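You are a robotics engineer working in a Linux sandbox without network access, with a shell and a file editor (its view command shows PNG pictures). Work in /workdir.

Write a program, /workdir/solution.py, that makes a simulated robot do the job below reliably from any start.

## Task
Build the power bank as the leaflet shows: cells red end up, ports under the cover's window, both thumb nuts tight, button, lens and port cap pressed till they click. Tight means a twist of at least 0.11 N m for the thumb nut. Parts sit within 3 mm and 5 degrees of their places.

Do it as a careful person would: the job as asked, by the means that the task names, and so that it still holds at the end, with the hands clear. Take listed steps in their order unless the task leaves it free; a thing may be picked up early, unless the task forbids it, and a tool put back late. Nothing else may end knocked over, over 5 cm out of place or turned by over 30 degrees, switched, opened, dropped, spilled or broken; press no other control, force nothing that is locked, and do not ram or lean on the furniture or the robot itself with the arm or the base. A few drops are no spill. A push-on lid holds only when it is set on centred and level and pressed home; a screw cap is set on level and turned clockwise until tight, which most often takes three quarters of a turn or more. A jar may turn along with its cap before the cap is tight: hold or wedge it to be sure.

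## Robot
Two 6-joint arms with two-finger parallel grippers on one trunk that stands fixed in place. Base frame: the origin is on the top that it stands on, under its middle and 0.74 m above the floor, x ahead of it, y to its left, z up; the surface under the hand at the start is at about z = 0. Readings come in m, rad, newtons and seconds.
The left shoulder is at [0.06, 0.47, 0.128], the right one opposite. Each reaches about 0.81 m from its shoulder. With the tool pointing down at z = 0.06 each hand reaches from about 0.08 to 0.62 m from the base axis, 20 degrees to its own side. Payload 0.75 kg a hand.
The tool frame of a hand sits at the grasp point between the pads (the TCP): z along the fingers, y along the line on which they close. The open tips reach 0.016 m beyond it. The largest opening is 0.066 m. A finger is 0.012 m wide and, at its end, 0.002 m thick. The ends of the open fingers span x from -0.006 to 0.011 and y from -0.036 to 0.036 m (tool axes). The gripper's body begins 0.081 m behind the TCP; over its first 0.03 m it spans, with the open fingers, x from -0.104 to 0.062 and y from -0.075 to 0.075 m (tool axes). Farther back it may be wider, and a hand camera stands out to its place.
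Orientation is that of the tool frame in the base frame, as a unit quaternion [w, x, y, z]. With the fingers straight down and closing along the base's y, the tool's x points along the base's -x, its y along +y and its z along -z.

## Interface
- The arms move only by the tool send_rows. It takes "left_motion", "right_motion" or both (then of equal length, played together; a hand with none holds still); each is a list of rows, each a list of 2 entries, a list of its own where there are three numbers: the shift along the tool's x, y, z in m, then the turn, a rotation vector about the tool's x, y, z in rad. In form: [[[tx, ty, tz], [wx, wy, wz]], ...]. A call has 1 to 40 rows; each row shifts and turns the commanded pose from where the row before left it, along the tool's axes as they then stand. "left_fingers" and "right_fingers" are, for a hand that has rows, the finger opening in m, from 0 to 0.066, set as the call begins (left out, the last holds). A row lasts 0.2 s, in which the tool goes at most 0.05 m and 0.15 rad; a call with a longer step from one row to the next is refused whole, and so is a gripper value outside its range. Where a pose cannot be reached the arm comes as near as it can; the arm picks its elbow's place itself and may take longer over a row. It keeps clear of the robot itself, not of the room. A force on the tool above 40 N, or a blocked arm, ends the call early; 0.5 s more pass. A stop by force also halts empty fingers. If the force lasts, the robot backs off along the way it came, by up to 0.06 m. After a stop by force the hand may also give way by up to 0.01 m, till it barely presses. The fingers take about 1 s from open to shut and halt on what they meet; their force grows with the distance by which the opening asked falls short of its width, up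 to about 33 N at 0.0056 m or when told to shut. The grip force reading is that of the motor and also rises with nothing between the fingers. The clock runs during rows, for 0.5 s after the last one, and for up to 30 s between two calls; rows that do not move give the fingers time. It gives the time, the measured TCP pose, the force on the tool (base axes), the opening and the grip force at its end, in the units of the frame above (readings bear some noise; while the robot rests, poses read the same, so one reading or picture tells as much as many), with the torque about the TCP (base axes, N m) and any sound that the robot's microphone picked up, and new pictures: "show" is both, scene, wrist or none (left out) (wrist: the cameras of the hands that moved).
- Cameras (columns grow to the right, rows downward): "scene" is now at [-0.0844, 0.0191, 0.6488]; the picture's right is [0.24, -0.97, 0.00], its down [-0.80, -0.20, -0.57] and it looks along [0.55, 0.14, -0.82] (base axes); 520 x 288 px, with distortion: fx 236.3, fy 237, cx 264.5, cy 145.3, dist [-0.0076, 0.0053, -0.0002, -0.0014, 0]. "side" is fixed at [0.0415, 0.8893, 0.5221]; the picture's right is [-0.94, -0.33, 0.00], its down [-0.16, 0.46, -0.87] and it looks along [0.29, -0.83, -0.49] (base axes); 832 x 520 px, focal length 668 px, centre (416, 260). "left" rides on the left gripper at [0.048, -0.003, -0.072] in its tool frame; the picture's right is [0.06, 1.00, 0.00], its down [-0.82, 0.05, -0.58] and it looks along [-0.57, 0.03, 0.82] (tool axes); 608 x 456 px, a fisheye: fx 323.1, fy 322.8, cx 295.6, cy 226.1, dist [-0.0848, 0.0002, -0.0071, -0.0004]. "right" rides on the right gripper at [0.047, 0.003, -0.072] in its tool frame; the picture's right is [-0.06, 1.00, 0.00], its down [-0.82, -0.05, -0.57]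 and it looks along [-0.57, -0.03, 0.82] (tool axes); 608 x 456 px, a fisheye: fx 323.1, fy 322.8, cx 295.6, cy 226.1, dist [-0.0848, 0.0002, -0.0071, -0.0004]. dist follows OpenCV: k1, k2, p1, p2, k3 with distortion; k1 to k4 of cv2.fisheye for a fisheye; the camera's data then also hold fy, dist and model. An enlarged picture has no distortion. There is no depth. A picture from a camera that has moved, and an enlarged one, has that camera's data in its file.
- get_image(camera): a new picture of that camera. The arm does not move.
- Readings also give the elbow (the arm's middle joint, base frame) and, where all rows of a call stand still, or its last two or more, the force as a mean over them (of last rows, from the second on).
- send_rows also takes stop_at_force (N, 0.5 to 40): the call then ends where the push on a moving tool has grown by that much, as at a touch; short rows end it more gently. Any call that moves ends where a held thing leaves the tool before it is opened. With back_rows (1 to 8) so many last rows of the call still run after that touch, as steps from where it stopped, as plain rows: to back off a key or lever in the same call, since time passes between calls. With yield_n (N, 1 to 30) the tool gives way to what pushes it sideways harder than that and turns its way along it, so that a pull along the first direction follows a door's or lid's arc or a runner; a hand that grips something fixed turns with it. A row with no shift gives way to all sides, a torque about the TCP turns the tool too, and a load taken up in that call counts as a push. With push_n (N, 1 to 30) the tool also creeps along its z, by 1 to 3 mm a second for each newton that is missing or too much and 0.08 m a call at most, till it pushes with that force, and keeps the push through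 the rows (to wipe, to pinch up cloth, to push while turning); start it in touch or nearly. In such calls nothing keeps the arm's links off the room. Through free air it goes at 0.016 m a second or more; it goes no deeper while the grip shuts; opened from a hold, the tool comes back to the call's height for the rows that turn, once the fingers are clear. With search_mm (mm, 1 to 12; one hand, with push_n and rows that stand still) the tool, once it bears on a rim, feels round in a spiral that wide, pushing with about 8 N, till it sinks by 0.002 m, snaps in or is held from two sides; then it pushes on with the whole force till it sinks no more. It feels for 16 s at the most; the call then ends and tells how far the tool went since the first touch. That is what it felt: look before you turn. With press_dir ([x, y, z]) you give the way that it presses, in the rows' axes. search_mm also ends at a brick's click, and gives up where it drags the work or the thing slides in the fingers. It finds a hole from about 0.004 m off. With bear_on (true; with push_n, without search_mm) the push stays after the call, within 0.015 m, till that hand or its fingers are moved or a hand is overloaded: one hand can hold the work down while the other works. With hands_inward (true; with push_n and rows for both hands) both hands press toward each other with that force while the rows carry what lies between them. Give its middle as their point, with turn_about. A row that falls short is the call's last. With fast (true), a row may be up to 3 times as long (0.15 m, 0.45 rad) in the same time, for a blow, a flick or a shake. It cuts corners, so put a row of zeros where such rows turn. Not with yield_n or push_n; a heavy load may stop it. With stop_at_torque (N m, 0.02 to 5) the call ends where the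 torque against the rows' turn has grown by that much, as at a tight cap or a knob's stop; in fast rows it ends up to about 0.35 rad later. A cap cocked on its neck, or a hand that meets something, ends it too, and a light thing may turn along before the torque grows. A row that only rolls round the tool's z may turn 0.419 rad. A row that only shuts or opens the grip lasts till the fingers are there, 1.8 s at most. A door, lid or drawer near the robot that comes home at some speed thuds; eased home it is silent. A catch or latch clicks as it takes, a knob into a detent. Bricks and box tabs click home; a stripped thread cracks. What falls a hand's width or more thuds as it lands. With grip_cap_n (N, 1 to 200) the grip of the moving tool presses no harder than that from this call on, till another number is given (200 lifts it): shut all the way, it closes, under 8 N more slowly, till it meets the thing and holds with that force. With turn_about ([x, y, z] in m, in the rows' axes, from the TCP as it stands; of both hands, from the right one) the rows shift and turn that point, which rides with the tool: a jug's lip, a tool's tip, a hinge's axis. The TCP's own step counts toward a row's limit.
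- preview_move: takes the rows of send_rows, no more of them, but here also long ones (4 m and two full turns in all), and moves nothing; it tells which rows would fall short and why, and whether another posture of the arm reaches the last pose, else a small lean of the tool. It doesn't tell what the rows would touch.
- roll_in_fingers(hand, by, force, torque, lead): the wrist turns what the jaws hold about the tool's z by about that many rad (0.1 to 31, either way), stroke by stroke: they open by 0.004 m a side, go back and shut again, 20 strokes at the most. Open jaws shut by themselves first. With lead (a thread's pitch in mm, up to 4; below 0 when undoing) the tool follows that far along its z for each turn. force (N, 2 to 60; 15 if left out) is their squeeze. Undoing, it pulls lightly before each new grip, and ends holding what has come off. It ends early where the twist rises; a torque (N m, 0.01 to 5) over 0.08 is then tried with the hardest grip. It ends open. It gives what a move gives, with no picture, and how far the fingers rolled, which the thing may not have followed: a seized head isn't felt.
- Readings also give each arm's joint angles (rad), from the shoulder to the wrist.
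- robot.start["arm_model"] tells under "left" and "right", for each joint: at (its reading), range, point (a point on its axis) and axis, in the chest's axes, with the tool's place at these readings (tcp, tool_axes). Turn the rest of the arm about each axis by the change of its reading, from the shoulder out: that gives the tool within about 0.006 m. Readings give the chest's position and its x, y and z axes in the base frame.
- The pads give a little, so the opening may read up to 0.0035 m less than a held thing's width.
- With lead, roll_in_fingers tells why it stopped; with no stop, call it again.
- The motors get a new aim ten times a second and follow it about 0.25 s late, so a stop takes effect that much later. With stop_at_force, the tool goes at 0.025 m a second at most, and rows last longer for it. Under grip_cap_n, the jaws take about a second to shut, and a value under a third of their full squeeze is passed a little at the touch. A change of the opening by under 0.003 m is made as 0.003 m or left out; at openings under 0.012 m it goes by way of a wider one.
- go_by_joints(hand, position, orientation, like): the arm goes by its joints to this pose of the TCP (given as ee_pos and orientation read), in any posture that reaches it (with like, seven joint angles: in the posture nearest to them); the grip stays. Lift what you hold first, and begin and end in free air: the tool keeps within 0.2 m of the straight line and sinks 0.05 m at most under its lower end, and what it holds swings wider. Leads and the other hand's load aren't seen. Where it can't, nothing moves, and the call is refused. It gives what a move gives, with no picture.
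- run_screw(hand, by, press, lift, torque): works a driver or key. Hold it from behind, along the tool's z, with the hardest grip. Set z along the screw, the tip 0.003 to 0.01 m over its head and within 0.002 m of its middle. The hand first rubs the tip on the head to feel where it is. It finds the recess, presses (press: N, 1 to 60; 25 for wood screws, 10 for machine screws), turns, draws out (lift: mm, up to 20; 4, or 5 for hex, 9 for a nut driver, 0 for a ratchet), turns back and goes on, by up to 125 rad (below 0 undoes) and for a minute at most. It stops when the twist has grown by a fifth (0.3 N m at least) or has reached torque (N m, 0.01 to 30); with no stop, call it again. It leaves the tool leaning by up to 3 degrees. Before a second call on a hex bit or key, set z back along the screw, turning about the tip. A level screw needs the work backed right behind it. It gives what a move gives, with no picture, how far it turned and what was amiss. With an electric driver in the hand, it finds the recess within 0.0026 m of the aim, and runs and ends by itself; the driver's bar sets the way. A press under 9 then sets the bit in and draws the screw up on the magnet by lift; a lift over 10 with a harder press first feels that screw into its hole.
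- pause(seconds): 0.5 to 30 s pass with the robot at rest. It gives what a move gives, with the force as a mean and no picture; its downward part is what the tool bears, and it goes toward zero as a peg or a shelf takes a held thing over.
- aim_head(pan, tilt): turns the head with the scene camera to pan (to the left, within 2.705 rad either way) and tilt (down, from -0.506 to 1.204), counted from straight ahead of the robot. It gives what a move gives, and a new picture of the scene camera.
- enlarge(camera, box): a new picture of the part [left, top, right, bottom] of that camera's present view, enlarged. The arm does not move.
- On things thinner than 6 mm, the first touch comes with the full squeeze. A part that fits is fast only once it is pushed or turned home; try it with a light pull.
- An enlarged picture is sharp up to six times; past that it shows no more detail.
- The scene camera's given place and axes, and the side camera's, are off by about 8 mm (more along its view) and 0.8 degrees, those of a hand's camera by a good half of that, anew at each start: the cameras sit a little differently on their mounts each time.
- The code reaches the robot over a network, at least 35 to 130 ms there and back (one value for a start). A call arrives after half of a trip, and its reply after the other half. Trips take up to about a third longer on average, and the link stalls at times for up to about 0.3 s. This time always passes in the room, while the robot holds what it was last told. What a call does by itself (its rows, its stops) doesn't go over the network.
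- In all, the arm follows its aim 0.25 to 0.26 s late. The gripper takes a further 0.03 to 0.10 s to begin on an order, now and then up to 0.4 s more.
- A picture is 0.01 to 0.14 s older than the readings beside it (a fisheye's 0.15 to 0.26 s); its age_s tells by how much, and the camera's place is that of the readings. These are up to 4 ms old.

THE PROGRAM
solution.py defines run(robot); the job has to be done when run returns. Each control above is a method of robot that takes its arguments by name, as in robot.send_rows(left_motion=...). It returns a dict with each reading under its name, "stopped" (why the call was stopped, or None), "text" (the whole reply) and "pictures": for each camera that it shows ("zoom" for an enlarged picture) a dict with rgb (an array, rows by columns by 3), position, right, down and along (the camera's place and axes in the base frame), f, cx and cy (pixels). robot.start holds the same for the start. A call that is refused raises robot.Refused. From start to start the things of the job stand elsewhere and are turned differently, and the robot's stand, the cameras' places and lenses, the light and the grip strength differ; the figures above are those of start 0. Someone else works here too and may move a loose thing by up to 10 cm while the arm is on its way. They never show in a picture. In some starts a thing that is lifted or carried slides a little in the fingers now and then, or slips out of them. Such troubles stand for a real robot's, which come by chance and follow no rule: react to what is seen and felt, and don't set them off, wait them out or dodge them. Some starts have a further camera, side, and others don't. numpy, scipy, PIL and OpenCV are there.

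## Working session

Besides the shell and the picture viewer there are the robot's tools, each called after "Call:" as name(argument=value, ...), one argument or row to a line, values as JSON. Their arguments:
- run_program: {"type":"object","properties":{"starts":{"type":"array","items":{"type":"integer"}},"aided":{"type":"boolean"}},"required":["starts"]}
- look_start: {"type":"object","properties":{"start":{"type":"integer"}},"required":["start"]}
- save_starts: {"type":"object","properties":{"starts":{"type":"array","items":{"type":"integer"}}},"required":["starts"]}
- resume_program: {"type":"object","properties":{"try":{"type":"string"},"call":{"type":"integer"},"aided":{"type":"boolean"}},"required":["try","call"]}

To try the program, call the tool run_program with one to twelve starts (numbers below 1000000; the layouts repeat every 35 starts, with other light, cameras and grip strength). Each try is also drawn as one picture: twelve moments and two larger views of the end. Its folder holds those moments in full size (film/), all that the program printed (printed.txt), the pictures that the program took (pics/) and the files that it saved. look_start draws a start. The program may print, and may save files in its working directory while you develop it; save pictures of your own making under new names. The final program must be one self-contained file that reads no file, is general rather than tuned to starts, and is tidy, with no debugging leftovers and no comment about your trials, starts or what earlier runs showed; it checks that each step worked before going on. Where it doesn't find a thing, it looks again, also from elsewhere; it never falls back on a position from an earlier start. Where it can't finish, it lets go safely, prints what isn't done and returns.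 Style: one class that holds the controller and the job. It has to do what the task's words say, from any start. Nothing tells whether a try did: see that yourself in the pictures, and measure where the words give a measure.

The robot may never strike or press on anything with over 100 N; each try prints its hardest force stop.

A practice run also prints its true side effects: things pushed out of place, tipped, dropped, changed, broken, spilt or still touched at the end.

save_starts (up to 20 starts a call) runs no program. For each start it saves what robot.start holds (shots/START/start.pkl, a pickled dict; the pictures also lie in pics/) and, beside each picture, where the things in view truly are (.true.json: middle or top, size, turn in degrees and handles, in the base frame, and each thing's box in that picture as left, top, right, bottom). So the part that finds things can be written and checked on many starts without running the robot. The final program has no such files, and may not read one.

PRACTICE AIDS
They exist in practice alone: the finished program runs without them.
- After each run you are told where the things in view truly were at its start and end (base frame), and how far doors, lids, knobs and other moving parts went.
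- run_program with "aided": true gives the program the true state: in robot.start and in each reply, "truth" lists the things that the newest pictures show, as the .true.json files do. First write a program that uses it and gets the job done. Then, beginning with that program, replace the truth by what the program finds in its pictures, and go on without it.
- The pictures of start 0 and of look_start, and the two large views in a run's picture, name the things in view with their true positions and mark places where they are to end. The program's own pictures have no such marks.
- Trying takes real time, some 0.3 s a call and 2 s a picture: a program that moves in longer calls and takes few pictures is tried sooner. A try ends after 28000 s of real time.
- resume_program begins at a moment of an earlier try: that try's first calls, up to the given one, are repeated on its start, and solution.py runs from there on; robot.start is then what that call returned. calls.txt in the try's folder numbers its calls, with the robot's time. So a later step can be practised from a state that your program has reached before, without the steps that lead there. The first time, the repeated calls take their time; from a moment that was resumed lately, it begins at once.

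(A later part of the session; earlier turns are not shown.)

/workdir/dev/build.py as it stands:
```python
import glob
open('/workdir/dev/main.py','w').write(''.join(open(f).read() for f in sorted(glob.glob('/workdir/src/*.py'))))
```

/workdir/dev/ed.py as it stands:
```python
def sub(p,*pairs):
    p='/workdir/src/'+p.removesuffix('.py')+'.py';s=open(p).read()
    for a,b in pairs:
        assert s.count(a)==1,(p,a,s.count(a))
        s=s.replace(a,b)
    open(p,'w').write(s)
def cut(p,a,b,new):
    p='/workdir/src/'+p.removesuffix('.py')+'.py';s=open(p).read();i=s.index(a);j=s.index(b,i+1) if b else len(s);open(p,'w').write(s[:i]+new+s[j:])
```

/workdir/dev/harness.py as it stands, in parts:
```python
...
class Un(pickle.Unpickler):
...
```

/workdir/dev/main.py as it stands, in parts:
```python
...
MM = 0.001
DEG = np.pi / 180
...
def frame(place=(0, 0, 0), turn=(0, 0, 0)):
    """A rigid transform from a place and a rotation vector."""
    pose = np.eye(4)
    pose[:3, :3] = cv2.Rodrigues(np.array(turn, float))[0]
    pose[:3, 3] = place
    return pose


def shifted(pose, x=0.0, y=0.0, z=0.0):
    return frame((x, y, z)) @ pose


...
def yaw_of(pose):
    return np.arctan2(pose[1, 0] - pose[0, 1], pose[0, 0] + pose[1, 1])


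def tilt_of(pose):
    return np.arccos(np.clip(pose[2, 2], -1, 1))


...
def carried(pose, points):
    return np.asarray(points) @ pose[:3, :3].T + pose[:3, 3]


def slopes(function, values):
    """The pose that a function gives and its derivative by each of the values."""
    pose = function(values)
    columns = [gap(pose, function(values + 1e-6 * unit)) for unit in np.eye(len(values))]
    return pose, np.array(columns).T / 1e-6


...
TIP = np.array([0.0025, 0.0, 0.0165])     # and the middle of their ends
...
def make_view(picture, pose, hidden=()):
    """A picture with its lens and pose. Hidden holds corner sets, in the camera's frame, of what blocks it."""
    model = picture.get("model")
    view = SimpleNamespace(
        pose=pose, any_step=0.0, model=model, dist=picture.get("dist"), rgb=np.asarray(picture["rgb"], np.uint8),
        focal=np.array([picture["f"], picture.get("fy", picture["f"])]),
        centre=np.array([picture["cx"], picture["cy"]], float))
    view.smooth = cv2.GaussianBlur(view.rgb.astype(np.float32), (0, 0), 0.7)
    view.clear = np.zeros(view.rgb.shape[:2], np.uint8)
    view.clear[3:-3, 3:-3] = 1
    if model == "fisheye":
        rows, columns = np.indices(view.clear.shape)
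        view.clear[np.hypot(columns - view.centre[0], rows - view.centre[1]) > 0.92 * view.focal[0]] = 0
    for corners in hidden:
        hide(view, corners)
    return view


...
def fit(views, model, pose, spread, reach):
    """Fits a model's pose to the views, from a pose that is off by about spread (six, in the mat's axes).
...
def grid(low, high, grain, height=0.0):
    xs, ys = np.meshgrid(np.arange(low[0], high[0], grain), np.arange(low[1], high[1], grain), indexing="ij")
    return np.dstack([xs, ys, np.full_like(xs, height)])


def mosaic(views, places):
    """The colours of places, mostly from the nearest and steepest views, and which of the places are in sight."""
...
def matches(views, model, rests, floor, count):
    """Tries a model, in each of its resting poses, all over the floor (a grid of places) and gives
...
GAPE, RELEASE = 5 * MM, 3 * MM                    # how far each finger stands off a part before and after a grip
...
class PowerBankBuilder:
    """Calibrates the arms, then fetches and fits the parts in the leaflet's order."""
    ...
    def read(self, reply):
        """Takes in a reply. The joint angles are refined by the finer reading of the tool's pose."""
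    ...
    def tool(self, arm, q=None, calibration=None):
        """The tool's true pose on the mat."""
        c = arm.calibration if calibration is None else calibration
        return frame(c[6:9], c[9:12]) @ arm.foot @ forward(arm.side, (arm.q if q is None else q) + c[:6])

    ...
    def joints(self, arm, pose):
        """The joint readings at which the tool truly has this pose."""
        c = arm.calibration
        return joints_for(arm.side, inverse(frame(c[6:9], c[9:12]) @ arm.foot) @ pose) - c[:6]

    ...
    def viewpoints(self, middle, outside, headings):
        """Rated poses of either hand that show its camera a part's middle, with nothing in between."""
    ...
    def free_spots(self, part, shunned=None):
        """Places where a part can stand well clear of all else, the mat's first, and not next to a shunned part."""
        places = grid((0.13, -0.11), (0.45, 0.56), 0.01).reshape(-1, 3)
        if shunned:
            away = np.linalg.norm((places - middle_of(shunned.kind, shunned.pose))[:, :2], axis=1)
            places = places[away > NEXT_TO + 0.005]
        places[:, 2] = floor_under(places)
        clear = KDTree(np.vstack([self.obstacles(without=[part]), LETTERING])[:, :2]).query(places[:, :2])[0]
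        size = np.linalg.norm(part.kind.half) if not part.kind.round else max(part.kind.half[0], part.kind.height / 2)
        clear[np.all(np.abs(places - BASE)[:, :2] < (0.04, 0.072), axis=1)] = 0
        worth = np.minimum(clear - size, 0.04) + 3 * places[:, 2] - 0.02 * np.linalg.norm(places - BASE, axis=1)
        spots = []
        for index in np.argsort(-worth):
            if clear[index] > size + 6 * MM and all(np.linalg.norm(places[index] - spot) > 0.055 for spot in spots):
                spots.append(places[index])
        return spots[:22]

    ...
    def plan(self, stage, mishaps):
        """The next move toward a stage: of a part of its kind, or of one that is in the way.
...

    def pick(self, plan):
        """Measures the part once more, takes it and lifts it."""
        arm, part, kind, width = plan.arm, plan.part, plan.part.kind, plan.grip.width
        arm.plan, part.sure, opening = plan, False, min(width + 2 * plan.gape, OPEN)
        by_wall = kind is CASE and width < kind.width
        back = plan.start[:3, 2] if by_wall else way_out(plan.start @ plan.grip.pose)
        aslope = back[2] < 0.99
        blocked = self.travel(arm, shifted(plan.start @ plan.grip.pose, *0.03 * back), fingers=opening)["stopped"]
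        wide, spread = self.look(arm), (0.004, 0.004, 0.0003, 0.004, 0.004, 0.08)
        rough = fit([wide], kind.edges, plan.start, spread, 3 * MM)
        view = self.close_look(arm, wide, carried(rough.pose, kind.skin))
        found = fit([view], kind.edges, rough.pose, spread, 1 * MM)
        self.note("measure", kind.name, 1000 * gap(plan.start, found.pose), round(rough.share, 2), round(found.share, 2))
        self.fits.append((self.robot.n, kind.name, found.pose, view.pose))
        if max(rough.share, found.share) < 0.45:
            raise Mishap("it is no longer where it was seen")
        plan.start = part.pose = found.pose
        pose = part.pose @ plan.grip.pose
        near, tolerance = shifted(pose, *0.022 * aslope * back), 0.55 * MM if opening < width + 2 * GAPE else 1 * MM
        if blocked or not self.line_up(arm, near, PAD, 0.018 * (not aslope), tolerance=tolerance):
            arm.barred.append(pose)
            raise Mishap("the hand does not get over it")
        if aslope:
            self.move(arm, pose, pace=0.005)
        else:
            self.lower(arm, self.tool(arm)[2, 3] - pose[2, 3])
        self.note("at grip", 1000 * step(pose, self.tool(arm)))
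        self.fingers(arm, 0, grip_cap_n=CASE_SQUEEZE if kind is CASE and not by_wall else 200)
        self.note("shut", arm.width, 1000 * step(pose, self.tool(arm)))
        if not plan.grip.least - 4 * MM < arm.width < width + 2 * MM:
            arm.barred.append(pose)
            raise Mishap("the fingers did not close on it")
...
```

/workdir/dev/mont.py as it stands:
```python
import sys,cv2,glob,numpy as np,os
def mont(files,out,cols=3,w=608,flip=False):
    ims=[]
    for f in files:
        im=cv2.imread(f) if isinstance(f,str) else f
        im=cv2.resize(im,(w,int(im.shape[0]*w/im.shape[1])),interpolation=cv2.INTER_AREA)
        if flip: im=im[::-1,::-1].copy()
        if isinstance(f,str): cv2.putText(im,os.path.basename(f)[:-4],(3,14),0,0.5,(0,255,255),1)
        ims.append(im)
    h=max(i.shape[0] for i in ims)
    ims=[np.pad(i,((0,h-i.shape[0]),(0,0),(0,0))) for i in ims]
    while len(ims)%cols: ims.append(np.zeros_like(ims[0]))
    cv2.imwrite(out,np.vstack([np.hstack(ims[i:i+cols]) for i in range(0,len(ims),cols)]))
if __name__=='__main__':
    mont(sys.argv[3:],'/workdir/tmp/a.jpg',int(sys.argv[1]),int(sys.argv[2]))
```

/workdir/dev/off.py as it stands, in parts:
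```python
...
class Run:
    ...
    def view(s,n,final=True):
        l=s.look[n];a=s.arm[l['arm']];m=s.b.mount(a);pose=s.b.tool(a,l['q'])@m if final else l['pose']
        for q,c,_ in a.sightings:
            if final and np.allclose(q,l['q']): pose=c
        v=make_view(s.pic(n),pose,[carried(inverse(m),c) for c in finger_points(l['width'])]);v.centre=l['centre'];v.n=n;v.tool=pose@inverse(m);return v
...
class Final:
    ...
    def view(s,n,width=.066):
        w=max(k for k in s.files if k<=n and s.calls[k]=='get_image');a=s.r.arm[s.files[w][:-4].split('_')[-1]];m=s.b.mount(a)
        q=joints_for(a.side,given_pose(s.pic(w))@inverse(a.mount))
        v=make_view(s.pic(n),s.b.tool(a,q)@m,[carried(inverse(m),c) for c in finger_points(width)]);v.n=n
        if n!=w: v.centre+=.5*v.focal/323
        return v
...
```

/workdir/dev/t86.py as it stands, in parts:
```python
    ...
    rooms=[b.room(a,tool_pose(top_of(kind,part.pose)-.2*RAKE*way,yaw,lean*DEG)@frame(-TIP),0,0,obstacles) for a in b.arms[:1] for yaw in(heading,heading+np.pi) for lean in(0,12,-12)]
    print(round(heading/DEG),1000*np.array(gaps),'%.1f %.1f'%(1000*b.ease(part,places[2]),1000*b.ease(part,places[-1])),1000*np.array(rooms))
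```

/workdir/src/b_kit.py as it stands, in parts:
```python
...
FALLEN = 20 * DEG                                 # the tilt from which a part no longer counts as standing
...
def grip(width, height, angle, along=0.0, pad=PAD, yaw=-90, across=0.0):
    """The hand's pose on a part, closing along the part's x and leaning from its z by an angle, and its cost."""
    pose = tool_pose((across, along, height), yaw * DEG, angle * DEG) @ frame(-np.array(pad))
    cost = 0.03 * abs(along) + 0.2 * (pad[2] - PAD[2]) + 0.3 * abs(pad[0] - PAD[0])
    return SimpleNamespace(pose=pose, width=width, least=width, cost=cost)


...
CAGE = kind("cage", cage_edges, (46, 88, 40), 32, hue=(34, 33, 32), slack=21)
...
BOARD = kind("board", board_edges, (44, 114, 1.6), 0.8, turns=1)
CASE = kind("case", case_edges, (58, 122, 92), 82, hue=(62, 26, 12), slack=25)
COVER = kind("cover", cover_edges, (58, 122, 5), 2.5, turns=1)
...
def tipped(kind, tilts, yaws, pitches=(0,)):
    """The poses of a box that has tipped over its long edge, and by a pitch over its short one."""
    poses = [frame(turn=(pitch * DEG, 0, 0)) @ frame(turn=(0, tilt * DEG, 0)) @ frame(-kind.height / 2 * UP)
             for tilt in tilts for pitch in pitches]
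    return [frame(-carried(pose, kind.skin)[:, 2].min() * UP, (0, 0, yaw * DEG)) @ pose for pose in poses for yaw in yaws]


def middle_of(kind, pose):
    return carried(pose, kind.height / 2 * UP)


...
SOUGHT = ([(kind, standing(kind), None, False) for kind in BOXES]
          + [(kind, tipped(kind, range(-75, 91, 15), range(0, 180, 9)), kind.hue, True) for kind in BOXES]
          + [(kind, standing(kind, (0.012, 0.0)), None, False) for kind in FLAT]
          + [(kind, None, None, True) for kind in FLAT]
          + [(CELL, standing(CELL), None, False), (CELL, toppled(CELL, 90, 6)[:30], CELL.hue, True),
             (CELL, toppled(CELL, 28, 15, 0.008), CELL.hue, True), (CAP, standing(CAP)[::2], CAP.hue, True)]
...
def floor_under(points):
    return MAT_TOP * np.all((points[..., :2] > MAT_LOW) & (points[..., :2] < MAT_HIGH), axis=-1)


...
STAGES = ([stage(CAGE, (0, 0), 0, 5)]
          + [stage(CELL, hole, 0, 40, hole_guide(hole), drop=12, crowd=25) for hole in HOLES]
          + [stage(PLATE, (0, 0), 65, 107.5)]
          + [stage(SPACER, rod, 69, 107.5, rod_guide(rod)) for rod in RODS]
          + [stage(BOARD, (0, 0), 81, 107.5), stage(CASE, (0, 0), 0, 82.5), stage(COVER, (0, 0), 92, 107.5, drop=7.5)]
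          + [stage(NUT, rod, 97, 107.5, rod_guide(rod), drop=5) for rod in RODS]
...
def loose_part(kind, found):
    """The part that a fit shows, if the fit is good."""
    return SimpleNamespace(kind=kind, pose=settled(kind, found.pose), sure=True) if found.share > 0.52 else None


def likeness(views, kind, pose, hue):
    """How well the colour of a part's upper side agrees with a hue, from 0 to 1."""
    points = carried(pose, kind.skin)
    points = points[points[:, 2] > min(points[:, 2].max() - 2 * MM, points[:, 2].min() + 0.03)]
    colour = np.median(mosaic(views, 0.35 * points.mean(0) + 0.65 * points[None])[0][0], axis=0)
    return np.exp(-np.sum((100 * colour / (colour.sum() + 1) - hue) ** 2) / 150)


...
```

```bash
cd /workdir; cat > dev/t107.py <<'E'
from off import *
r=Run('084_start166');vs=[r.view(l['n']) for l in r.looks if 364<l['n']<=446 and l['box'] is None]
print(len(vs))
n,d=Un(open(r.d+'/ck_s446.pkl','rb')).load()
b=PowerBankBuilder.__new__(PowerBankBuilder);b.leaflet=frame((.505,.15,0));b.__dict__.update(d);b.note=print
floor=grid((0.02,-0.28),(0.55,0.61),1.5*MM);floor[...,2]=floor_under(floor)
for kind,rests,hue,closely in SOUGHT[2:3]:
    t=time.time();m=matches(vs,kind.edges,rests,floor,30 if hue else 3)
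    rated=sorted([(s*(likeness(vs,kind,p,hue) if hue else 1),s,p) for s,p in m],key=lambda e:-e[0])
    print(kind.name,len(rests),'%.1fs'%(time.time()-t))
    for a,s,p in rated[:4]: print('   %.2f %.2f'%(a,s),1000*middle_of(kind,p),'tilt %.0f yaw %.0f'%(tilt_of(p)/DEG,yaw_of(p)/DEG))
p=rated[0][2];mid=middle_of(CASE,p)
facing=np.arctan2(-p[1,2],-p[0,2])
for o in b.viewpoints(mid,carried(p,CASE.skin),facing+np.arange(8)*np.pi/4): print(o.arm.name,o.heading/DEG,o.rating)
print([ (a.name,a.foot[:3,3]) for a in b.arms])
for v in vs:
    f=fit([v],CASE.edges,p,(0.003,0.003,0.0015,0.06,0.06,0.2),0.01);print(v.n,round(f.share,2),f.count,end=' | ')
f=fit(vs,CASE.edges,p,(0.003,0.003,0.0015,0.06,0.06,0.2),0.01);print('\nall',f.share,1000*middle_of(CASE,f.pose),tilt_of(f.pose)/DEG,yaw_of(f.pose)/DEG)
part=loose_part(CASE,f);b.parts.append(part)
for a in b.arms:a.barred=[]
t=time.time()
pl=b.plan(STAGES[13],0);print(pl.arm.name,pl.stage,pl.rating,pl.part.kind.name,time.time()-t)
E
cd dev; python3 t107.py
```

```text
26
case 240 15.6s
   0.23 0.67 [116.  171.5  29. ] tilt 90 yaw 27
   0.19 0.48 [132.5 180.5  29. ] tilt 90 yaw 27
   0.17 0.40 [137.  165.5  29. ] tilt 90 yaw 117
   0.17 0.34 [149.  189.5  29. ] tilt 90 yaw 27
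left -153.0 0.01594218234821399
left -153.0 0.014722810098450173
left -153.0 0.010751834720905254
left -108.0 0.016088887695354517
left -108.0 0.014873961550811192
left -108.0 0.010875403899874413
left -63.0 0.016125056277502204
left -63.0 0.01491256696130113
left -63.0 0.01095998968652729
left -18.0 0.015972516481154005
left -18.0 0.014752510249521645
left -18.0 0.010772044689594674
left 27.0 0.015858685938641027
left 117.0 0.015750760669975373
left 117.0 0.014547596369200432
left 162.0 0.015834595813507418
left 162.0 0.014623645082949806
left 162.0 0.010729230868683801
right 117.0 0.010966835132060648
[('left', array([0., 0., 0.])), ('right', array([0., 0., 0.]))]
367 0.61 99 | 370 0.0 0 | 373 0.0 0 | 376 0.62 122 | 379 0.0 0 | 382 0.0 0 | 385 0.69 178 | 388 0.0 0 | 391 0.0 0 | 395 1.0 46 | 398 0.0 0 | 401 0.0 0 | 405 0.71 111 | 408 0.72 172 | 412 0.57 129 | 415 0.0 0 | 418 0.78 258 | 421 0.8 292 | 424 0.74 249 | 427 0.79 278 | 430 0.79 208 | 433 0.9 20 | 437 0.77 263 | 440 0.79 292 | 443 0.0 5 | 446 0.0 0 | 
all 0.6697315189407871 [118.05 171.01  29.77] 89.80404810467945 30.721589897314054
  level [np.float64(-999.5)]
  level [np.float64(2.4)]
left None 0.002438181593909593 case 6.414342403411865
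```

```bash
cd /workdir; cat > dev/t108.py <<'E'
from off import *
import re
for d in sorted(glob.glob('/workdir/runs/084_*')):
    log=open(d+'/log.txt').read().split('\n')
    r=None
    for i,l in enumerate(log):
        m=re.match(r'(\d+) survey .*?(case|cage) (-?\d+) (-?\d+) (\d+) y(-?\d+) t(\d\d)',l)
        if m and int(m[7])>25 or (d.endswith('166') and l.startswith('446 survey')):
            r=r or Run(d)
            n=int(l.split()[0]);nm=[int(x.split()[0]) for x in log[:i] if ' mat [' in x][-1]
            vs=[r.view(k['n']) for k in r.looks if nm-40<k['n']<=nm and k['box'] is None]
            if d.endswith('166') and l.startswith('446'): name,c,y,t='case',(118,171,29),30,90
            else: name,c,y,t=m[2],[int(m[k]) for k in (3,4,5)],int(m[6]),int(m[7])
            kind=CASE if name=='case' else CAGE
            P=tipped(kind,[t],[y])[0];P=shifted(P,*(np.array(c)*MM-middle_of(kind,P)))
            pts=carried(P,kind.skin);pts=pts[pts[:,2]>min(pts[:,2].max()-2*MM,pts[:,2].min()+.03)];col=np.median(mosaic(vs,.35*pts.mean(0)+.65*pts[None])[0][0],axis=0)
            print(d[-3:],n,name,c,t,col,100*col/col.sum(),likeness(vs,kind,P,kind.hue))
E
cd dev; python3 t108.py
```

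```text
158 265 cage [409, 364, 31] 90 [192.53 194.78 188.78] [33.42 33.81 32.77] 0.990188552454979
159 244 cage [375, 176, 32] 90 [182.14 179.54 176.6 ] [33.84 33.35 32.81] 0.995379330364658
165 332 cage [484, 262, 30] 90 [172.18 173.09 173.43] [33.19 33.37 33.44] 0.9819593106185955
166 446 case (118, 171, 29) 90 [210.67 125.82  69.79] [51.85 30.97 17.18] 0.3537275385437168
169 342 cage [483, 296, 31] 81 [170.68 157.64 147.04] [35.91 33.16 30.93] 0.9695449246813621
```

```bash
cd /workdir; cp -r src tmp/src_084; cat > dev/e90.py <<'E'
from ed import *
sub('b_kit',('hue=(62, 26, 12)','hue=(55, 29, 15)'))
sub('e_plan',('''        places = grid((0.13, -0.11), (0.45, 0.56), 0.01).reshape(-1, 3)
''','''        size = np.linalg.norm(part.kind.half) if not part.kind.round else max(part.kind.half[0], part.kind.height / 2)
        places = grid((0.13, -0.11), (0.45, 0.57 - size), 0.01).reshape(-1, 3)
'''),('''        size = np.linalg.norm(part.kind.half) if not part.kind.round else max(part.kind.half[0], part.kind.height / 2)
        clear[np''','''        clear[np'''))
sub('f_hand',('''    def pick(self, plan):
''','''    def stray(self, plan):
        """How far to the side the fingers would be as they pass the part's top, if the shoulder alone lowered them."""
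        kind, pose = plan.part.kind, plan.start @ plan.grip.pose
        slope = slopes(lambda q: self.tool(plan.arm, q), self.joints(plan.arm, pose))[1][:3, 1]
        top = carried(plan.start, kind.skin)[:, 2].max() - kind.half[0] * (kind.round and tilt_of(plan.start) > FALLEN)
        return (top - carried(pose, TIP)[2]) * abs(slope @ pose[:3, 1] / slope[2])

    def pick(self, plan):
'''),('aslope = back[2] < 0.99','straight = back[2] < 0.99 or self.stray(plan) > plan.gape - 0.7 * MM'),
('''shifted(pose, *0.022 * aslope * back), 0.55 * MM if opening < width + 2 * GAPE else 1 * MM
''','''shifted(pose, *0.022 * straight * back), 0.55 * MM if opening < width + 2 * GAPE else 1 * MM
'''),('0.018 * (not aslope)','0.018 * (not straight)'),('        if aslope:\n','        if straight:\n'))
E
cd dev; python3 e90.py; cd ..; python3 dev/build.py; grep -n "aslope" src/*.py; ls runs/*/ck_*.pkl | wc -l; ls runs/*/ck_*.pkl | sed 's/.*ck_//' | sort | uniq -c | sort -rn | head -30; cat dev/drop4.py; cat dev/res4.py
```

```text
1773
     87 1.pkl
     86 2.pkl
     85 7.pkl
     85 6.pkl
     85 5.pkl
     85 4.pkl
     85 3.pkl
     84 8.pkl
     82 9.pkl
     82 10.pkl
     81 11.pkl
     80 13.pkl
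     79 12.pkl
     78 15.pkl
     78 14.pkl
     77 17.pkl
     76 16.pkl
     72 19.pkl
     72 18.pkl
     71 20.pkl
     17 0.pkl
     14 cal.pkl
     13 s.pkl
      4 dthum.pkl
      4 dplat.pkl
      4 dboar.pkl
      4 d4.pkl
      3 s162.pkl
      3 dport.pkl
      3 dlens.pkl
import sys; sys.path.insert(0,'/workdir/dev')
from harness import *
import harness
PLAN,DROPS=%s,%d
for me in range(99):
    try: os.close(os.open('/workdir/tmp/claim_%%d'%%me,os.O_CREAT|os.O_EXCL));break
    except FileExistsError: pass
N=PLAN[me%%len(PLAN)];rng=np.random.default_rng();left=[DROPS]
class Done(Exception): pass
class Dropper(Dev):
    def travel(b,arm,pose,height=TRAVEL,**o):
        if arm.held is not None and arm.plan.stage is not None:
            if not left[0]: b.story+=' OK';arm.plan.stage=None;b.set_down(arm,arm.plan.start);raise Done
            left[0]-=1;kind=arm.plan.part.kind;T=b.tool(arm);f=rng.uniform(-.5,.85);b.park(b.left if arm is b.right else b.right)
            top=lambda p:b.within_reach(arm,shifted(p,z=max(height-p[2,3],0)))
            mid=b.blend(arm,top(T),top(pose),max(f,0));way=[top(T)]
            if f<0: mid=between(top(T),T,-1.2*f);way=[]
            a=rng.uniform(0,6.28);turn=rng.uniform(8,22)*DEG*np.array([np.cos(a),np.sin(a),0]);m=mid.copy();m[:3,:3]=frame(turn=turn)[:3,:3]@m[:3,:3]
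            if b.reaches(arm,m): mid=m
            b.move(arm,*way,mid);at=middle_of(kind,b.tool(arm)@arm.held);arm.held=None
            b.move(arm,shifted(mid,*rng.uniform(-.015,.015,2),.01),pace=.012,fingers=arm.plan.grip.width+.008)
            b.note('DROP',kind.name,f,1000*at);b.story+='\n %%d at %%.0f %%.0f %%.0f'%%(b.robot.n,*1000*at);raise Mishap('dropped')
        return super().travel(arm,pose,height,**o)
    def survey(b,sweeps):
        super().survey(sweeps);k=STAGES[N].kind
        b.story+=' >'+','.join('(%%.0f %%.0f %%.0f t%%.0f)'%%(*1000*middle_of(p.kind,p.pose),tilt_of(p.pose)/DEG) for p in b.parts if p.kind is k);b.checkpoint('s%%d'%%b.robot.n)
    def note(b,*w):
        print(b.robot.n,*w,file=LOG,flush=True)
        if w[0]=='PLAN': b.story+=' %%s%%s%%.0f'%%(w[2][:2] if w[2]!=STAGES[N].kind.name else '',w[3][0],w[4])
harness.Dev=Dropper
def job(b):
    st=STAGES[N];b.story=st.kind.name;bad=0;rounds=0
    try:
        b.read(b.robot.aim_head(pan=.25,tilt=.96));b.find_mat()
        for arm in b.arms[::-1]: b.calibrate(arm)
        b.survey(SWEEPS[:1])
        while bad<2 and rounds<4*DROPS:
            rounds+=1
            try:
                if not any(p.kind is st.kind for p in b.parts): raise Mishap('not seen')
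                b.carry_out(b.plan(st,bad))
            except Mishap as m:
                bad=0 if str(m)=='dropped' else bad+1
                if bad: b.story+=' [%%d %%s]'%%(b.robot.n,str(m)[-22:])
                b.let_go()
                if bad<2: b.survey(SWEEPS[:1+(bad>0)])
    except Done: pass
    finally: print(b.story)
def run(robot): go(robot,job)
import sys; sys.path.insert(0,'/workdir/dev')
from harness import *
CK,FITTED,MORE='%s',%d,%d
def job(b):
    b.robot.n=0;b.read(b.robot.pause(seconds=.5))
    for a in b.arms: b.lose_aim(a);a.held=a.plan=None
    b.parts=[p for p in b.parts if p.kind is not STAGES[FITTED].kind]
    b.survey(SWEEPS[:1]);b.checkpoint('s')
    if b.missing(STAGES[FITTED].kind): print('NOT FOUND');return
    for st in STAGES[FITTED:FITTED+MORE]: b.complete(st)
def run(robot): go(robot,job,CK)
```

```bash
cd /workdir; cat > dev/t109.py <<'E'
from off import *
import glob,sys
seen=set();T=time.time()
for f in sorted(glob.glob('/workdir/runs/*/ck_[0-9]*.pkl'))[::-1]:
    s=int(f.split('start')[1].split('/')[0].split('_')[0])%35;k=int(f.split('ck_')[1][:-4])
    if (s,k) in seen or k>19 or s%int(sys.argv[1])!=int(sys.argv[2]): continue
    try: n,d=Un(open(f,'rb')).load()
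    except Exception as e: continue
    b=PowerBankBuilder.__new__(PowerBankBuilder);b.leaflet=frame((.505,.15,0));b.__dict__.update(d);b.note=lambda *w:None
    for a in b.arms: a.barred=[]
    st=STAGES[k];p=[p for p in b.parts if p.kind is st.kind]
    if not p: continue
    seen.add((s,k))
    try:
        pl=b.plan(st,0);x=b.stray(pl)
        print(s,k,pl.part.kind.name.replace(' ','_'),'fit' if pl.stage else 'shift','%.1f %.1f'%(1000*x,1000*pl.gape),'STRAIGHT' if x>pl.gape-.7*MM else '',flush=True)
    except Mishap as m: print(s,k,m)
    if time.time()-T>400: break
E
cd dev; (python3 t109.py 2 0 > ../tmp/s0.txt &  python3 t109.py 2 1 > ../tmp/s1.txt; wait); cat ../tmp/s0.txt ../tmp/s1.txt | awk '{k=$3" "$4; n[k]++; if($5>m[k])m[k]=$5} END{for(k in n)print k,n[k],m[k]}' | sort; grep -h STRAIGHT ../tmp/s?.txt
```

```text
board fit 4 0.6
button fit 1 0.3
button shift 6 1.7
cage fit 3 2.0
case fit 5 1.1
cell fit 45 0.9
cell shift 2 1.0
cover fit 4 0.8
lens fit 6 1.8
plate fit 6 0.5
port_cap fit 6 1.5
spacer fit 4 0.4
spacer shift 4 2.7
thumb_nut shift 11 1.6
```

```bash
cd /workdir; cat dev/harness.py; cat dev/wrap.py; cat dev/final.py; cat dev/ends.py
```

```text
import os;os.environ["OMP_NUM_THREADS"]=os.environ["OPENBLAS_NUM_THREADS"]="1"
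import pickle,time,sys,traceback,os
import main
from main import *
del run
np.set_printoptions(precision=2,suppress=True,linewidth=200)
KINDS={k.name:k for k in vars(main).values() if isinstance(k,SimpleNamespace) and hasattr(k,'edges')}
class Pk(pickle.Pickler):
    def persistent_id(s,o): return None if not isinstance(o,SimpleNamespace) else o.name if hasattr(o,'edges') else [x is o for x in STAGES].index(True) if hasattr(o,'entry') else None
class Un(pickle.Unpickler):
    def persistent_load(s,n): return KINDS[n] if n in KINDS else STAGES[n]
LOG=sys.stdout if os.getcwd() in('/workdir','/workdir/dev') else open('log.txt','w')
class Proxy:
    def __init__(s,robot,n=0): s._r=robot;s.n=n;s.start=robot.start;s.Refused=robot.Refused;s.log=[];s.last=robot.start;s.clock=robot.start.get('clock',0)
    def __getattr__(s,name):
        f=getattr(s._r,name)
        def call(**k):
            s.n+=1
            try: r=f(**k)
            except s._r.Refused as e: print('REFUSED',s.n,name,e);raise
            s.log.append((s.n,name,k,{a:b for a,b in r.items() if a!='pictures'}))
            if 'clock' in r: s.last=r;s.clock=r['clock']
            if r['stopped']: print('  [%d] stopped: %s'%(s.n,r['stopped'][:150]),file=LOG)
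            odd={a:b for a,b in r.items() if 'sound' in a or 'heard' in a}
            if odd or name in('roll_in_fingers',) or 'push_n' in k: print(s.n,'TEXT',odd,' | '.join(l for l in r['text'].split('\n') if not l.startswith(('left_','right_','chest','head pan'))),file=LOG)
            return r
        return call
class Dev(PowerBankBuilder):
    def __init__(s,robot,state=None):
        s.looks=[];s.moves=[];s.fits=[]
        if state is None: super().__init__(Proxy(robot))
        else:
            n,d=state;s.clicks=s.strokes=0;s.leaflet=frame((.495,0,0));s.__dict__.update(d);[a.__dict__.setdefault("barred",[]) for a in s.arms];s.robot=Proxy(robot,n)
    def read(s,reply):
        for a in s.arms: a.force=np.array(reply[a.name+'_ft_force'])
        return super().read(reply)
    def look(s,arm,box=None):
        v=super().look(arm,box);v.n=s.robot.n
        s.looks.append(dict(n=s.robot.n,arm=arm.name,q=arm.q.copy(),width=arm.width,box=box,pose=v.pose,centre=v.centre));return v
    def send(s,arm,aims,*a,**k):
        q0=arm.q.copy();r=super().send(arm,aims,*a,**k)
        s.moves.append(dict(n=s.robot.n,arm=arm.name,q0=q0,q=arm.q.copy(),aims=np.array(aims),way=arm.way.copy(),trim=arm.trim.copy(),force=arm.force,stopped=r['stopped']));return r
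    def note(s,*w):
        print(s.robot.n,*w,file=LOG,flush=True)
        if w[0] in('MISHAP','JAM'): print(s.robot.n,'stage',len(s.fitted),*w)
    def complete(s,stage):
        super().complete(stage);s.checkpoint(str(len(s.fitted)));s.dump()
    def checkpoint(s,name):
        d={k:v for k,v in s.__dict__.items() if k not in('robot','looks','moves','fits')}
        Pk(open(f'ck_{name}.pkl','wb')).dump((s.robot.n,d));print(f'== {name}: call {s.robot.n} clock {s.robot.clock:.0f} cpu {time.process_time():.0f}',file=LOG,flush=True)
    def dump(s):
        Pk(open('dev.pkl','wb')).dump(dict(looks=s.looks,moves=s.moves,fits=s.fits,arms=s.arms,calls=s.robot.log,parts=getattr(s,'parts',[])))
def go(robot,job,state=None):
    b=Dev(robot,Un(open(state,'rb')).load() if state else None);t=time.process_time()
    try: job(b)
    except Exception: print(traceback.format_exc()[-900:])
    finally: b.dump();print('fitted %d cpu %.1f clock %.0f calls %d'%(len(b.fitted),time.process_time()-t,b.robot.clock,b.robot.n))
def peek(b,arm,target,size,yaw,lean,dist,ang=15,tip=0):
    T=tool_pose((0,0,0),yaw*DEG,lean*DEG,tip*DEG);local=np.array([.048-dist*np.sin(ang*DEG),0,-.072+dist*np.cos(ang*DEG)])
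    T[:3,3]=np.array(target)-T[:3,:3]@local;T=b.within_reach(arm,T)
    if np.linalg.norm(T[:2,3]-b.tool(arm)[:2,3])>.1 or abs(b.joints(arm,T)-arm.q)[5]>.5: b.travel(arm,T,height=.17)
    else: b.move(arm,T)
    w=b.look(arm);pts=np.array(target)+np.array([(x,y,z) for x in(-1,1) for y in(-1,1) for z in(-1,1)])*size
    return w,b.close_look(arm,w,pts)

def P(kind,x,y,z,yaw=0): return SimpleNamespace(kind=kind,sure=True,pose=frame((x,y,z),(0,0,yaw*DEG)))
import sys; sys.path.insert(0,'/workdir/dev')
from harness import *
def job(b): b.build()
def run(robot): go(robot,job)
import glob,re,ast,sys
s=''.join(open(f).read() for f in sorted(glob.glob('/workdir/src/*.py')))
s=''.join(l for l in s.splitlines(True) if not re.match(r'\s*(self\.note\(|self\.fits\.append\(|note\()',l))
s=s.replace(', self.note)',')').replace(', note):','):')
ast.parse(s);assert 'note' not in s
open(sys.argv[1] if len(sys.argv)>1 else '/workdir/solution.py','w').write(s);print(len(s.splitlines()),'lines')
"""ends.py RUN: for each try, the close-up with most red rings and the last close-up."""
import sys,glob,cv2,numpy as np
from PIL import Image,ImageDraw
runs=sorted(glob.glob(f'/workdir/runs/{sys.argv[1]}_start*'));W=230;cols=6
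sheet=Image.new('RGB',(W*cols,W*2*((len(runs)+cols-1)//cols)))
def rings(p):
    a=np.array(Image.open(p).convert('RGB')).astype(int);m=((a[...,0]>1.7*a[...,1])&(a[...,0]>1.7*a[...,2])&(a[...,0]>70)&(a[...,1]<1.35*a[...,2]+8)).astype(np.uint8)
    cs,h=cv2.findContours(m,cv2.RETR_CCOMP,cv2.CHAIN_APPROX_SIMPLE)
    pts=[c[:,0].mean(0) for c,k in zip(cs,h[0] if h is not None else []) if k[3]>=0 and cv2.contourArea(c)>25]
    return len(pts),pts
for i,r in enumerate(runs):
    zs=[p for _,p in sorted((int(p.split('/')[-1].split('_')[0]),p) for p in glob.glob(r+'/pics/*_zoom.png'))]
    rs=[rings(p) for p in zs];k=max(range(int(.6*len(zs))),key=lambda k:(min(rs[k][0],8),k))
    for j,p in enumerate((zs[k],zs[-1])):
        im=Image.open(p).convert('RGB');w,h=im.size
        if j==0: c=np.mean(rs[k][1],0);im=im.crop((c[0]-.25*w,c[1]-.25*h,c[0]+.25*w,c[1]+.25*h))
        else: im=im.crop((.12*w,0,.88*w,.76*h))
        im=im.resize((W,W));ImageDraw.Draw(im).text((3,3),r.split('start')[-1],fill='yellow');sheet.paste(im,(i%cols*W,(i//cols*2+j)*W))
    print(r.split('/')[-1],rs[k][0],end='; ')
sheet.save('/workdir/tmp/a.jpg',quality=88)
```

```bash
cd /workdir; python3 -c "
open('solution.py','w').write(open('dev/res4.py').read()%('/workdir/runs/084_start169/ck_s342.pkl',0,1))"; cat solution.py
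```

```text
import sys; sys.path.insert(0,'/workdir/dev')
from harness import *
CK,FITTED,MORE='/workdir/runs/084_start169/ck_s342.pkl',0,1
def job(b):
    b.robot.n=0;b.read(b.robot.pause(seconds=.5))
    for a in b.arms: b.lose_aim(a);a.held=a.plan=None
    b.parts=[p for p in b.parts if p.kind is not STAGES[FITTED].kind]
    b.survey(SWEEPS[:1]);b.checkpoint('s')
    if b.missing(STAGES[FITTED].kind): print('NOT FOUND');return
    for st in STAGES[FITTED:FITTED+MORE]: b.complete(st)
def run(robot): go(robot,job,CK)
```

Call:
resume_program(
  try="084_start169",
  call=406,
)

```text
start 169: the program ran to its end; ended at 992 s after 75 calls; force stops 0; side effects: none; picture: runs/085_start169/film.png
truly, at the start (base frame, m): cell cage middle [0.448, 0.276, 0.028], turned 137.0 degrees; cell middle [0.237, 0.459, 0.041], turned 169.0 degrees; cell middle [0.248, 0.39, 0.041], turned -90.0 degrees; cell middle [0.248, 0.34, 0.041], turned -90.0 degrees; cell middle [0.248, 0.29, 0.041], turned -90.0 degrees; cell middle [0.3, 0.44, 0.041], turned -90.0 degrees; cell middle [0.3, 0.39, 0.041], turned -90.0 degrees; cell middle [0.3, 0.34, 0.041], turned -90.0 degrees; cell middle [0.336, 0.297, 0.041], turned 28.0 degrees; contact plate middle [0.251, 0.01, 0.022], turned -90.0 degrees; spacer middle [0.208, -0.15, 0.006], turned -158.0 degrees; spacer middle [0.199, -0.08, 0.006], turned 17.0 degrees; charger board middle [0.331, 0.01, 0.026], turned -90.0 degrees; orange case middle [0.413, 0.405, 0.054], turned -90.0 degrees; top cover middle [0.418, 0.01, 0.026], turned -90.0 degrees; thumb nut middle [0.288, -0.113, 0.015], turned 73.0 degrees
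truly, at the end (base frame, m): cell cage middle [0.307, 0.171, 0.036], turned -90.0 degrees; cell middle [0.237, 0.459, 0.041], turned 169.0 degrees; cell middle [0.248, 0.39, 0.041], turned -90.0 degrees; cell middle [0.248, 0.34, 0.041], turned -90.0 degrees; cell middle [0.248, 0.29, 0.041], turned -90.0 degrees; cell middle [0.3, 0.44, 0.041], turned -90.0 degrees; cell middle [0.3, 0.39, 0.041], turned -90.0 degrees; cell middle [0.3, 0.34, 0.041], turned -90.0 degrees; cell middle [0.336, 0.297, 0.041], turned 28.0 degrees; contact plate middle [0.251, 0.01, 0.022], turned -90.0 degrees; spacer middle [0.208, -0.15, 0.006], turned -158.0 degrees; spacer middle [0.199, -0.08, 0.006], turned 17.0 degrees; charger board middle [0.331, 0.01, 0.026], turned -90.0 degrees; orange case middle [0.413, 0.405, 0.054], turned -90.0 degrees; top cover middle [0.418, 0.01, 0.026], turned -90.0 degrees; thumb nut middle [0.288, -0.113, 0.015], turned 73.0 degrees
fitted 1 cpu 45.5 clock 992 calls 75
```

```bash
cd /workdir; grep -v "nudge" runs/085_start169/log.txt | cut -c1-200 | tail -22; python3 -c "
open('solution.py','w').write(open('dev/res4.py').read()%('/workdir/runs/084_start166/ck_s446.pkl',13,1))"
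```

```text
41 mat [ 0.14 -0.3  -0.02  0.27 -0.35 -0.  ] 0.87
49 identify button [ 467.  -155.5    6. ] ['butt t90 y4 z6 0.65 44', 'butt t90 y-11 z6 0.60 36', 'butt t90 y-163 z6 0.61 22', 'butt t90 y-177 z6 0.61 12', 'butt t90 y168 z6 0.59 6']
49 survey case 413 405 54 y-0 t0; cage 263 558 20 y29 t0; cover 418 10 22 y0 t0; plate 251 10 22 y-0 t0; board 331 10 20 y-0 t0; cell 248 290 40 y69 t0; cell 300 440 40 y-174 t0; cell 248 339 40 y-163
== s: call 49 clock 941 cpu 42
49   level [np.float64(5.1)]
49 PLAN left cage fit 5.1 alpha 8 [262.67 558.35   0.  ] [308. 170.  16.] tilts 8 8
54 measure cage [ 0.66  0.18  0.02  0.82 -0.4   0.53] 1.0 1.0
56 line 0 [-1.06 -1.18 -0.01] -0.0
57 line 1 [-0.01 -0.04 -0.03] 0.0
58 at grip [ 1.39 -0.22  0.16 -7.63  1.35 -3.29]
59 shut 0.0455 [ 1.42 -0.57  1.25 -4.88  1.76 -3.26]
64 held cage [ 0.13 -0.02 -0.22 -3.97  3.17 -2.31] 0.99 from plan [ 0.13 -1.62  0.81 -3.97  3.16 -2.32]
66 line 0 [-1.08 -0.86  0.01] -0.8
67 line 1 [-0.58 -0.78 -0.19] -0.9
68 line 2 [ 0.47 -0.29  0.11] -0.7
69 in [ 0.17  1.08 -4.4  13.17 -1.39  0.2 ] [-3.4  4.1  6.9]
69 down [ 0.17  1.08  0.6  13.17 -1.39  0.2 ] [-3.4  4.1  6.9] 0.0455
75 stack [ 0.08  0.74 -0.11 -0.   -0.    1.26] 1.0 48
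75 inspect cage [  1.17  -0.16  -0.46  -7.31 -36.56  -2.48] 0.93
== 1: call 75 clock 992 cpu 47
```

```bash
cd /workdir; python3 dev/final.py; python3 dev/lint.py solution.py; grep -h "survey\|identify button" runs/085_start169/log.txt runs/084_start169/log.txt | sed 's/survey.*board/../; s/cell [^;]*; //g' | cut -c1-330; python3 - <<'E'
import json
for x in json.load(open('/workdir/shots/29/pics/000_scene.true.json'))['things']: print(x['name'],x.get('centre'),end='; ')
E
```

```text
1876 lines
unused method __init__
unused global run
Counter({120: 8})
['shifted', 'inverse', 'turn_of', 'yaw_of', 'tilt_of', 'between', 'carried', 'conceal', 'given_pose', 'sample', 'in_sight', 'edge_rows', 'rectangle', 'cylinder', 'grid', 'cage_edges', 'cell_edges', 'plate_edges', 'spacer_edges', 'board_edges', 'case_edges', 'cover_edges', 'nut_edges', 'cap_edges', 'button_edges', 'lens_edges', 'border_edges', 'standing', 'toppled', 'middle_of', 'grips_for', 'floor_under', 'hole_guide', 'rod_guide', 'cover_guide', 'same_place', 'run', '__init__', 'picture', 'lift', 'fingers', 'model', 'model']
[]
49 identify button [ 467.  -155.5    6. ] ['butt t90 y4 z6 0.65 44', 'butt t90 y-11 z6 0.60 36', 'butt t90 y-163 z6 0.61 22', 'butt t90 y-177 z6 0.61 12', 'butt t90 y168 z6 0.59 6']
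49 .. 331 10 20 y-0 t0; port cap 371 177 16 y103 t3; button 471 -156 6 y4 t90; lens 385 128 14 y180 t0; thumb nut 437 -130 14 y180 t0; thumb nut 288 -113 14 y180 t0; spacer 208 -149 6 y180 t0; spacer 199 -80 6 y180 t0
117 identify button [ 470.   -157.      6.42] ['butt t90 y3 z6 0.64 42', 'butt t90 y-1 z6 0.64 42', 'butt t90 y-177 z6 0.61 12', 'butt t90 y166 z6 0.58 4', 'butt t90 y22 z6 0.38 -22']
162 .. 331 10 20 y-0 t0; port cap 371 177 16 y103 t3; button 471 -156 6 y3 t90; lens 385 128 14 y180 t0; thumb nut 437 -130 14 y180 t0; thumb nut 288 -113 14 y180 t0; spacer 199 -80 6 y180 t0; spacer 208 -149 6 y180 t0
250 .. 331 10 20 y-0 t0; port cap 371 177 16 y103 t3; button 471 -156 6 y3 t90; lens 385 128 14 y180 t0; thumb nut 437 -130 14 y180 t0; thumb nut 288 -113 14 y180 t0; spacer 208 -149 6 y180 t0; spacer 199 -80 6 y180 t0
342 .. 331 10 21 y-0 t0; port cap 371 177 16 y103 t3; button 471 -156 6 y3 t90; lens 385 128 14 y180 t0; thumb nut 437 -130 14 y180 t0; thumb nut 288 -113 14 y180 t0; spacer 208 -149 6 y180 t0; spacer 199 -80 6 y180 t0
cell cage [0.448, 0.276, 0.028]; cell [0.237, 0.459, 0.041]; cell [0.248, 0.39, 0.041]; cell [0.248, 0.34, 0.041]; cell [0.248, 0.29, 0.041]; cell [0.3, 0.44, 0.041]; cell [0.3, 0.39, 0.041]; cell [0.3, 0.34, 0.041]; cell [0.336, 0.297, 0.041]; contact plate [0.251, 0.01, 0.022]; spacer [0.208, -0.15, 0.006]; spacer [0.199, -0.08, 0.006]; charger board [0.331, 0.01, 0.026]; orange case [0.413, 0.405, 0.054]; top cover [0.418, 0.01, 0.026]; thumb nut [0.288, -0.113, 0.015]; 
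```

```bash
cd /workdir; cp solution.py dev/final_086.py; cp -r src tmp/src_086; python3 -c "
import solution; print(solution.run, len(solution.STAGES))"; grep -n "open(\|import \|note" solution.py; df -h /workdir | tail -1
```

```text
<function run at 0x7f992552f100> 20
8:from contextlib import suppress
9:from itertools import zip_longest
10:from types import SimpleNamespace
12:import cv2
13:import numpy as np
14:from scipy.spatial import KDTree
15:from scipy.spatial.transform import Rotation
/dev/vda        252G  2.9G   79G   4% /
```

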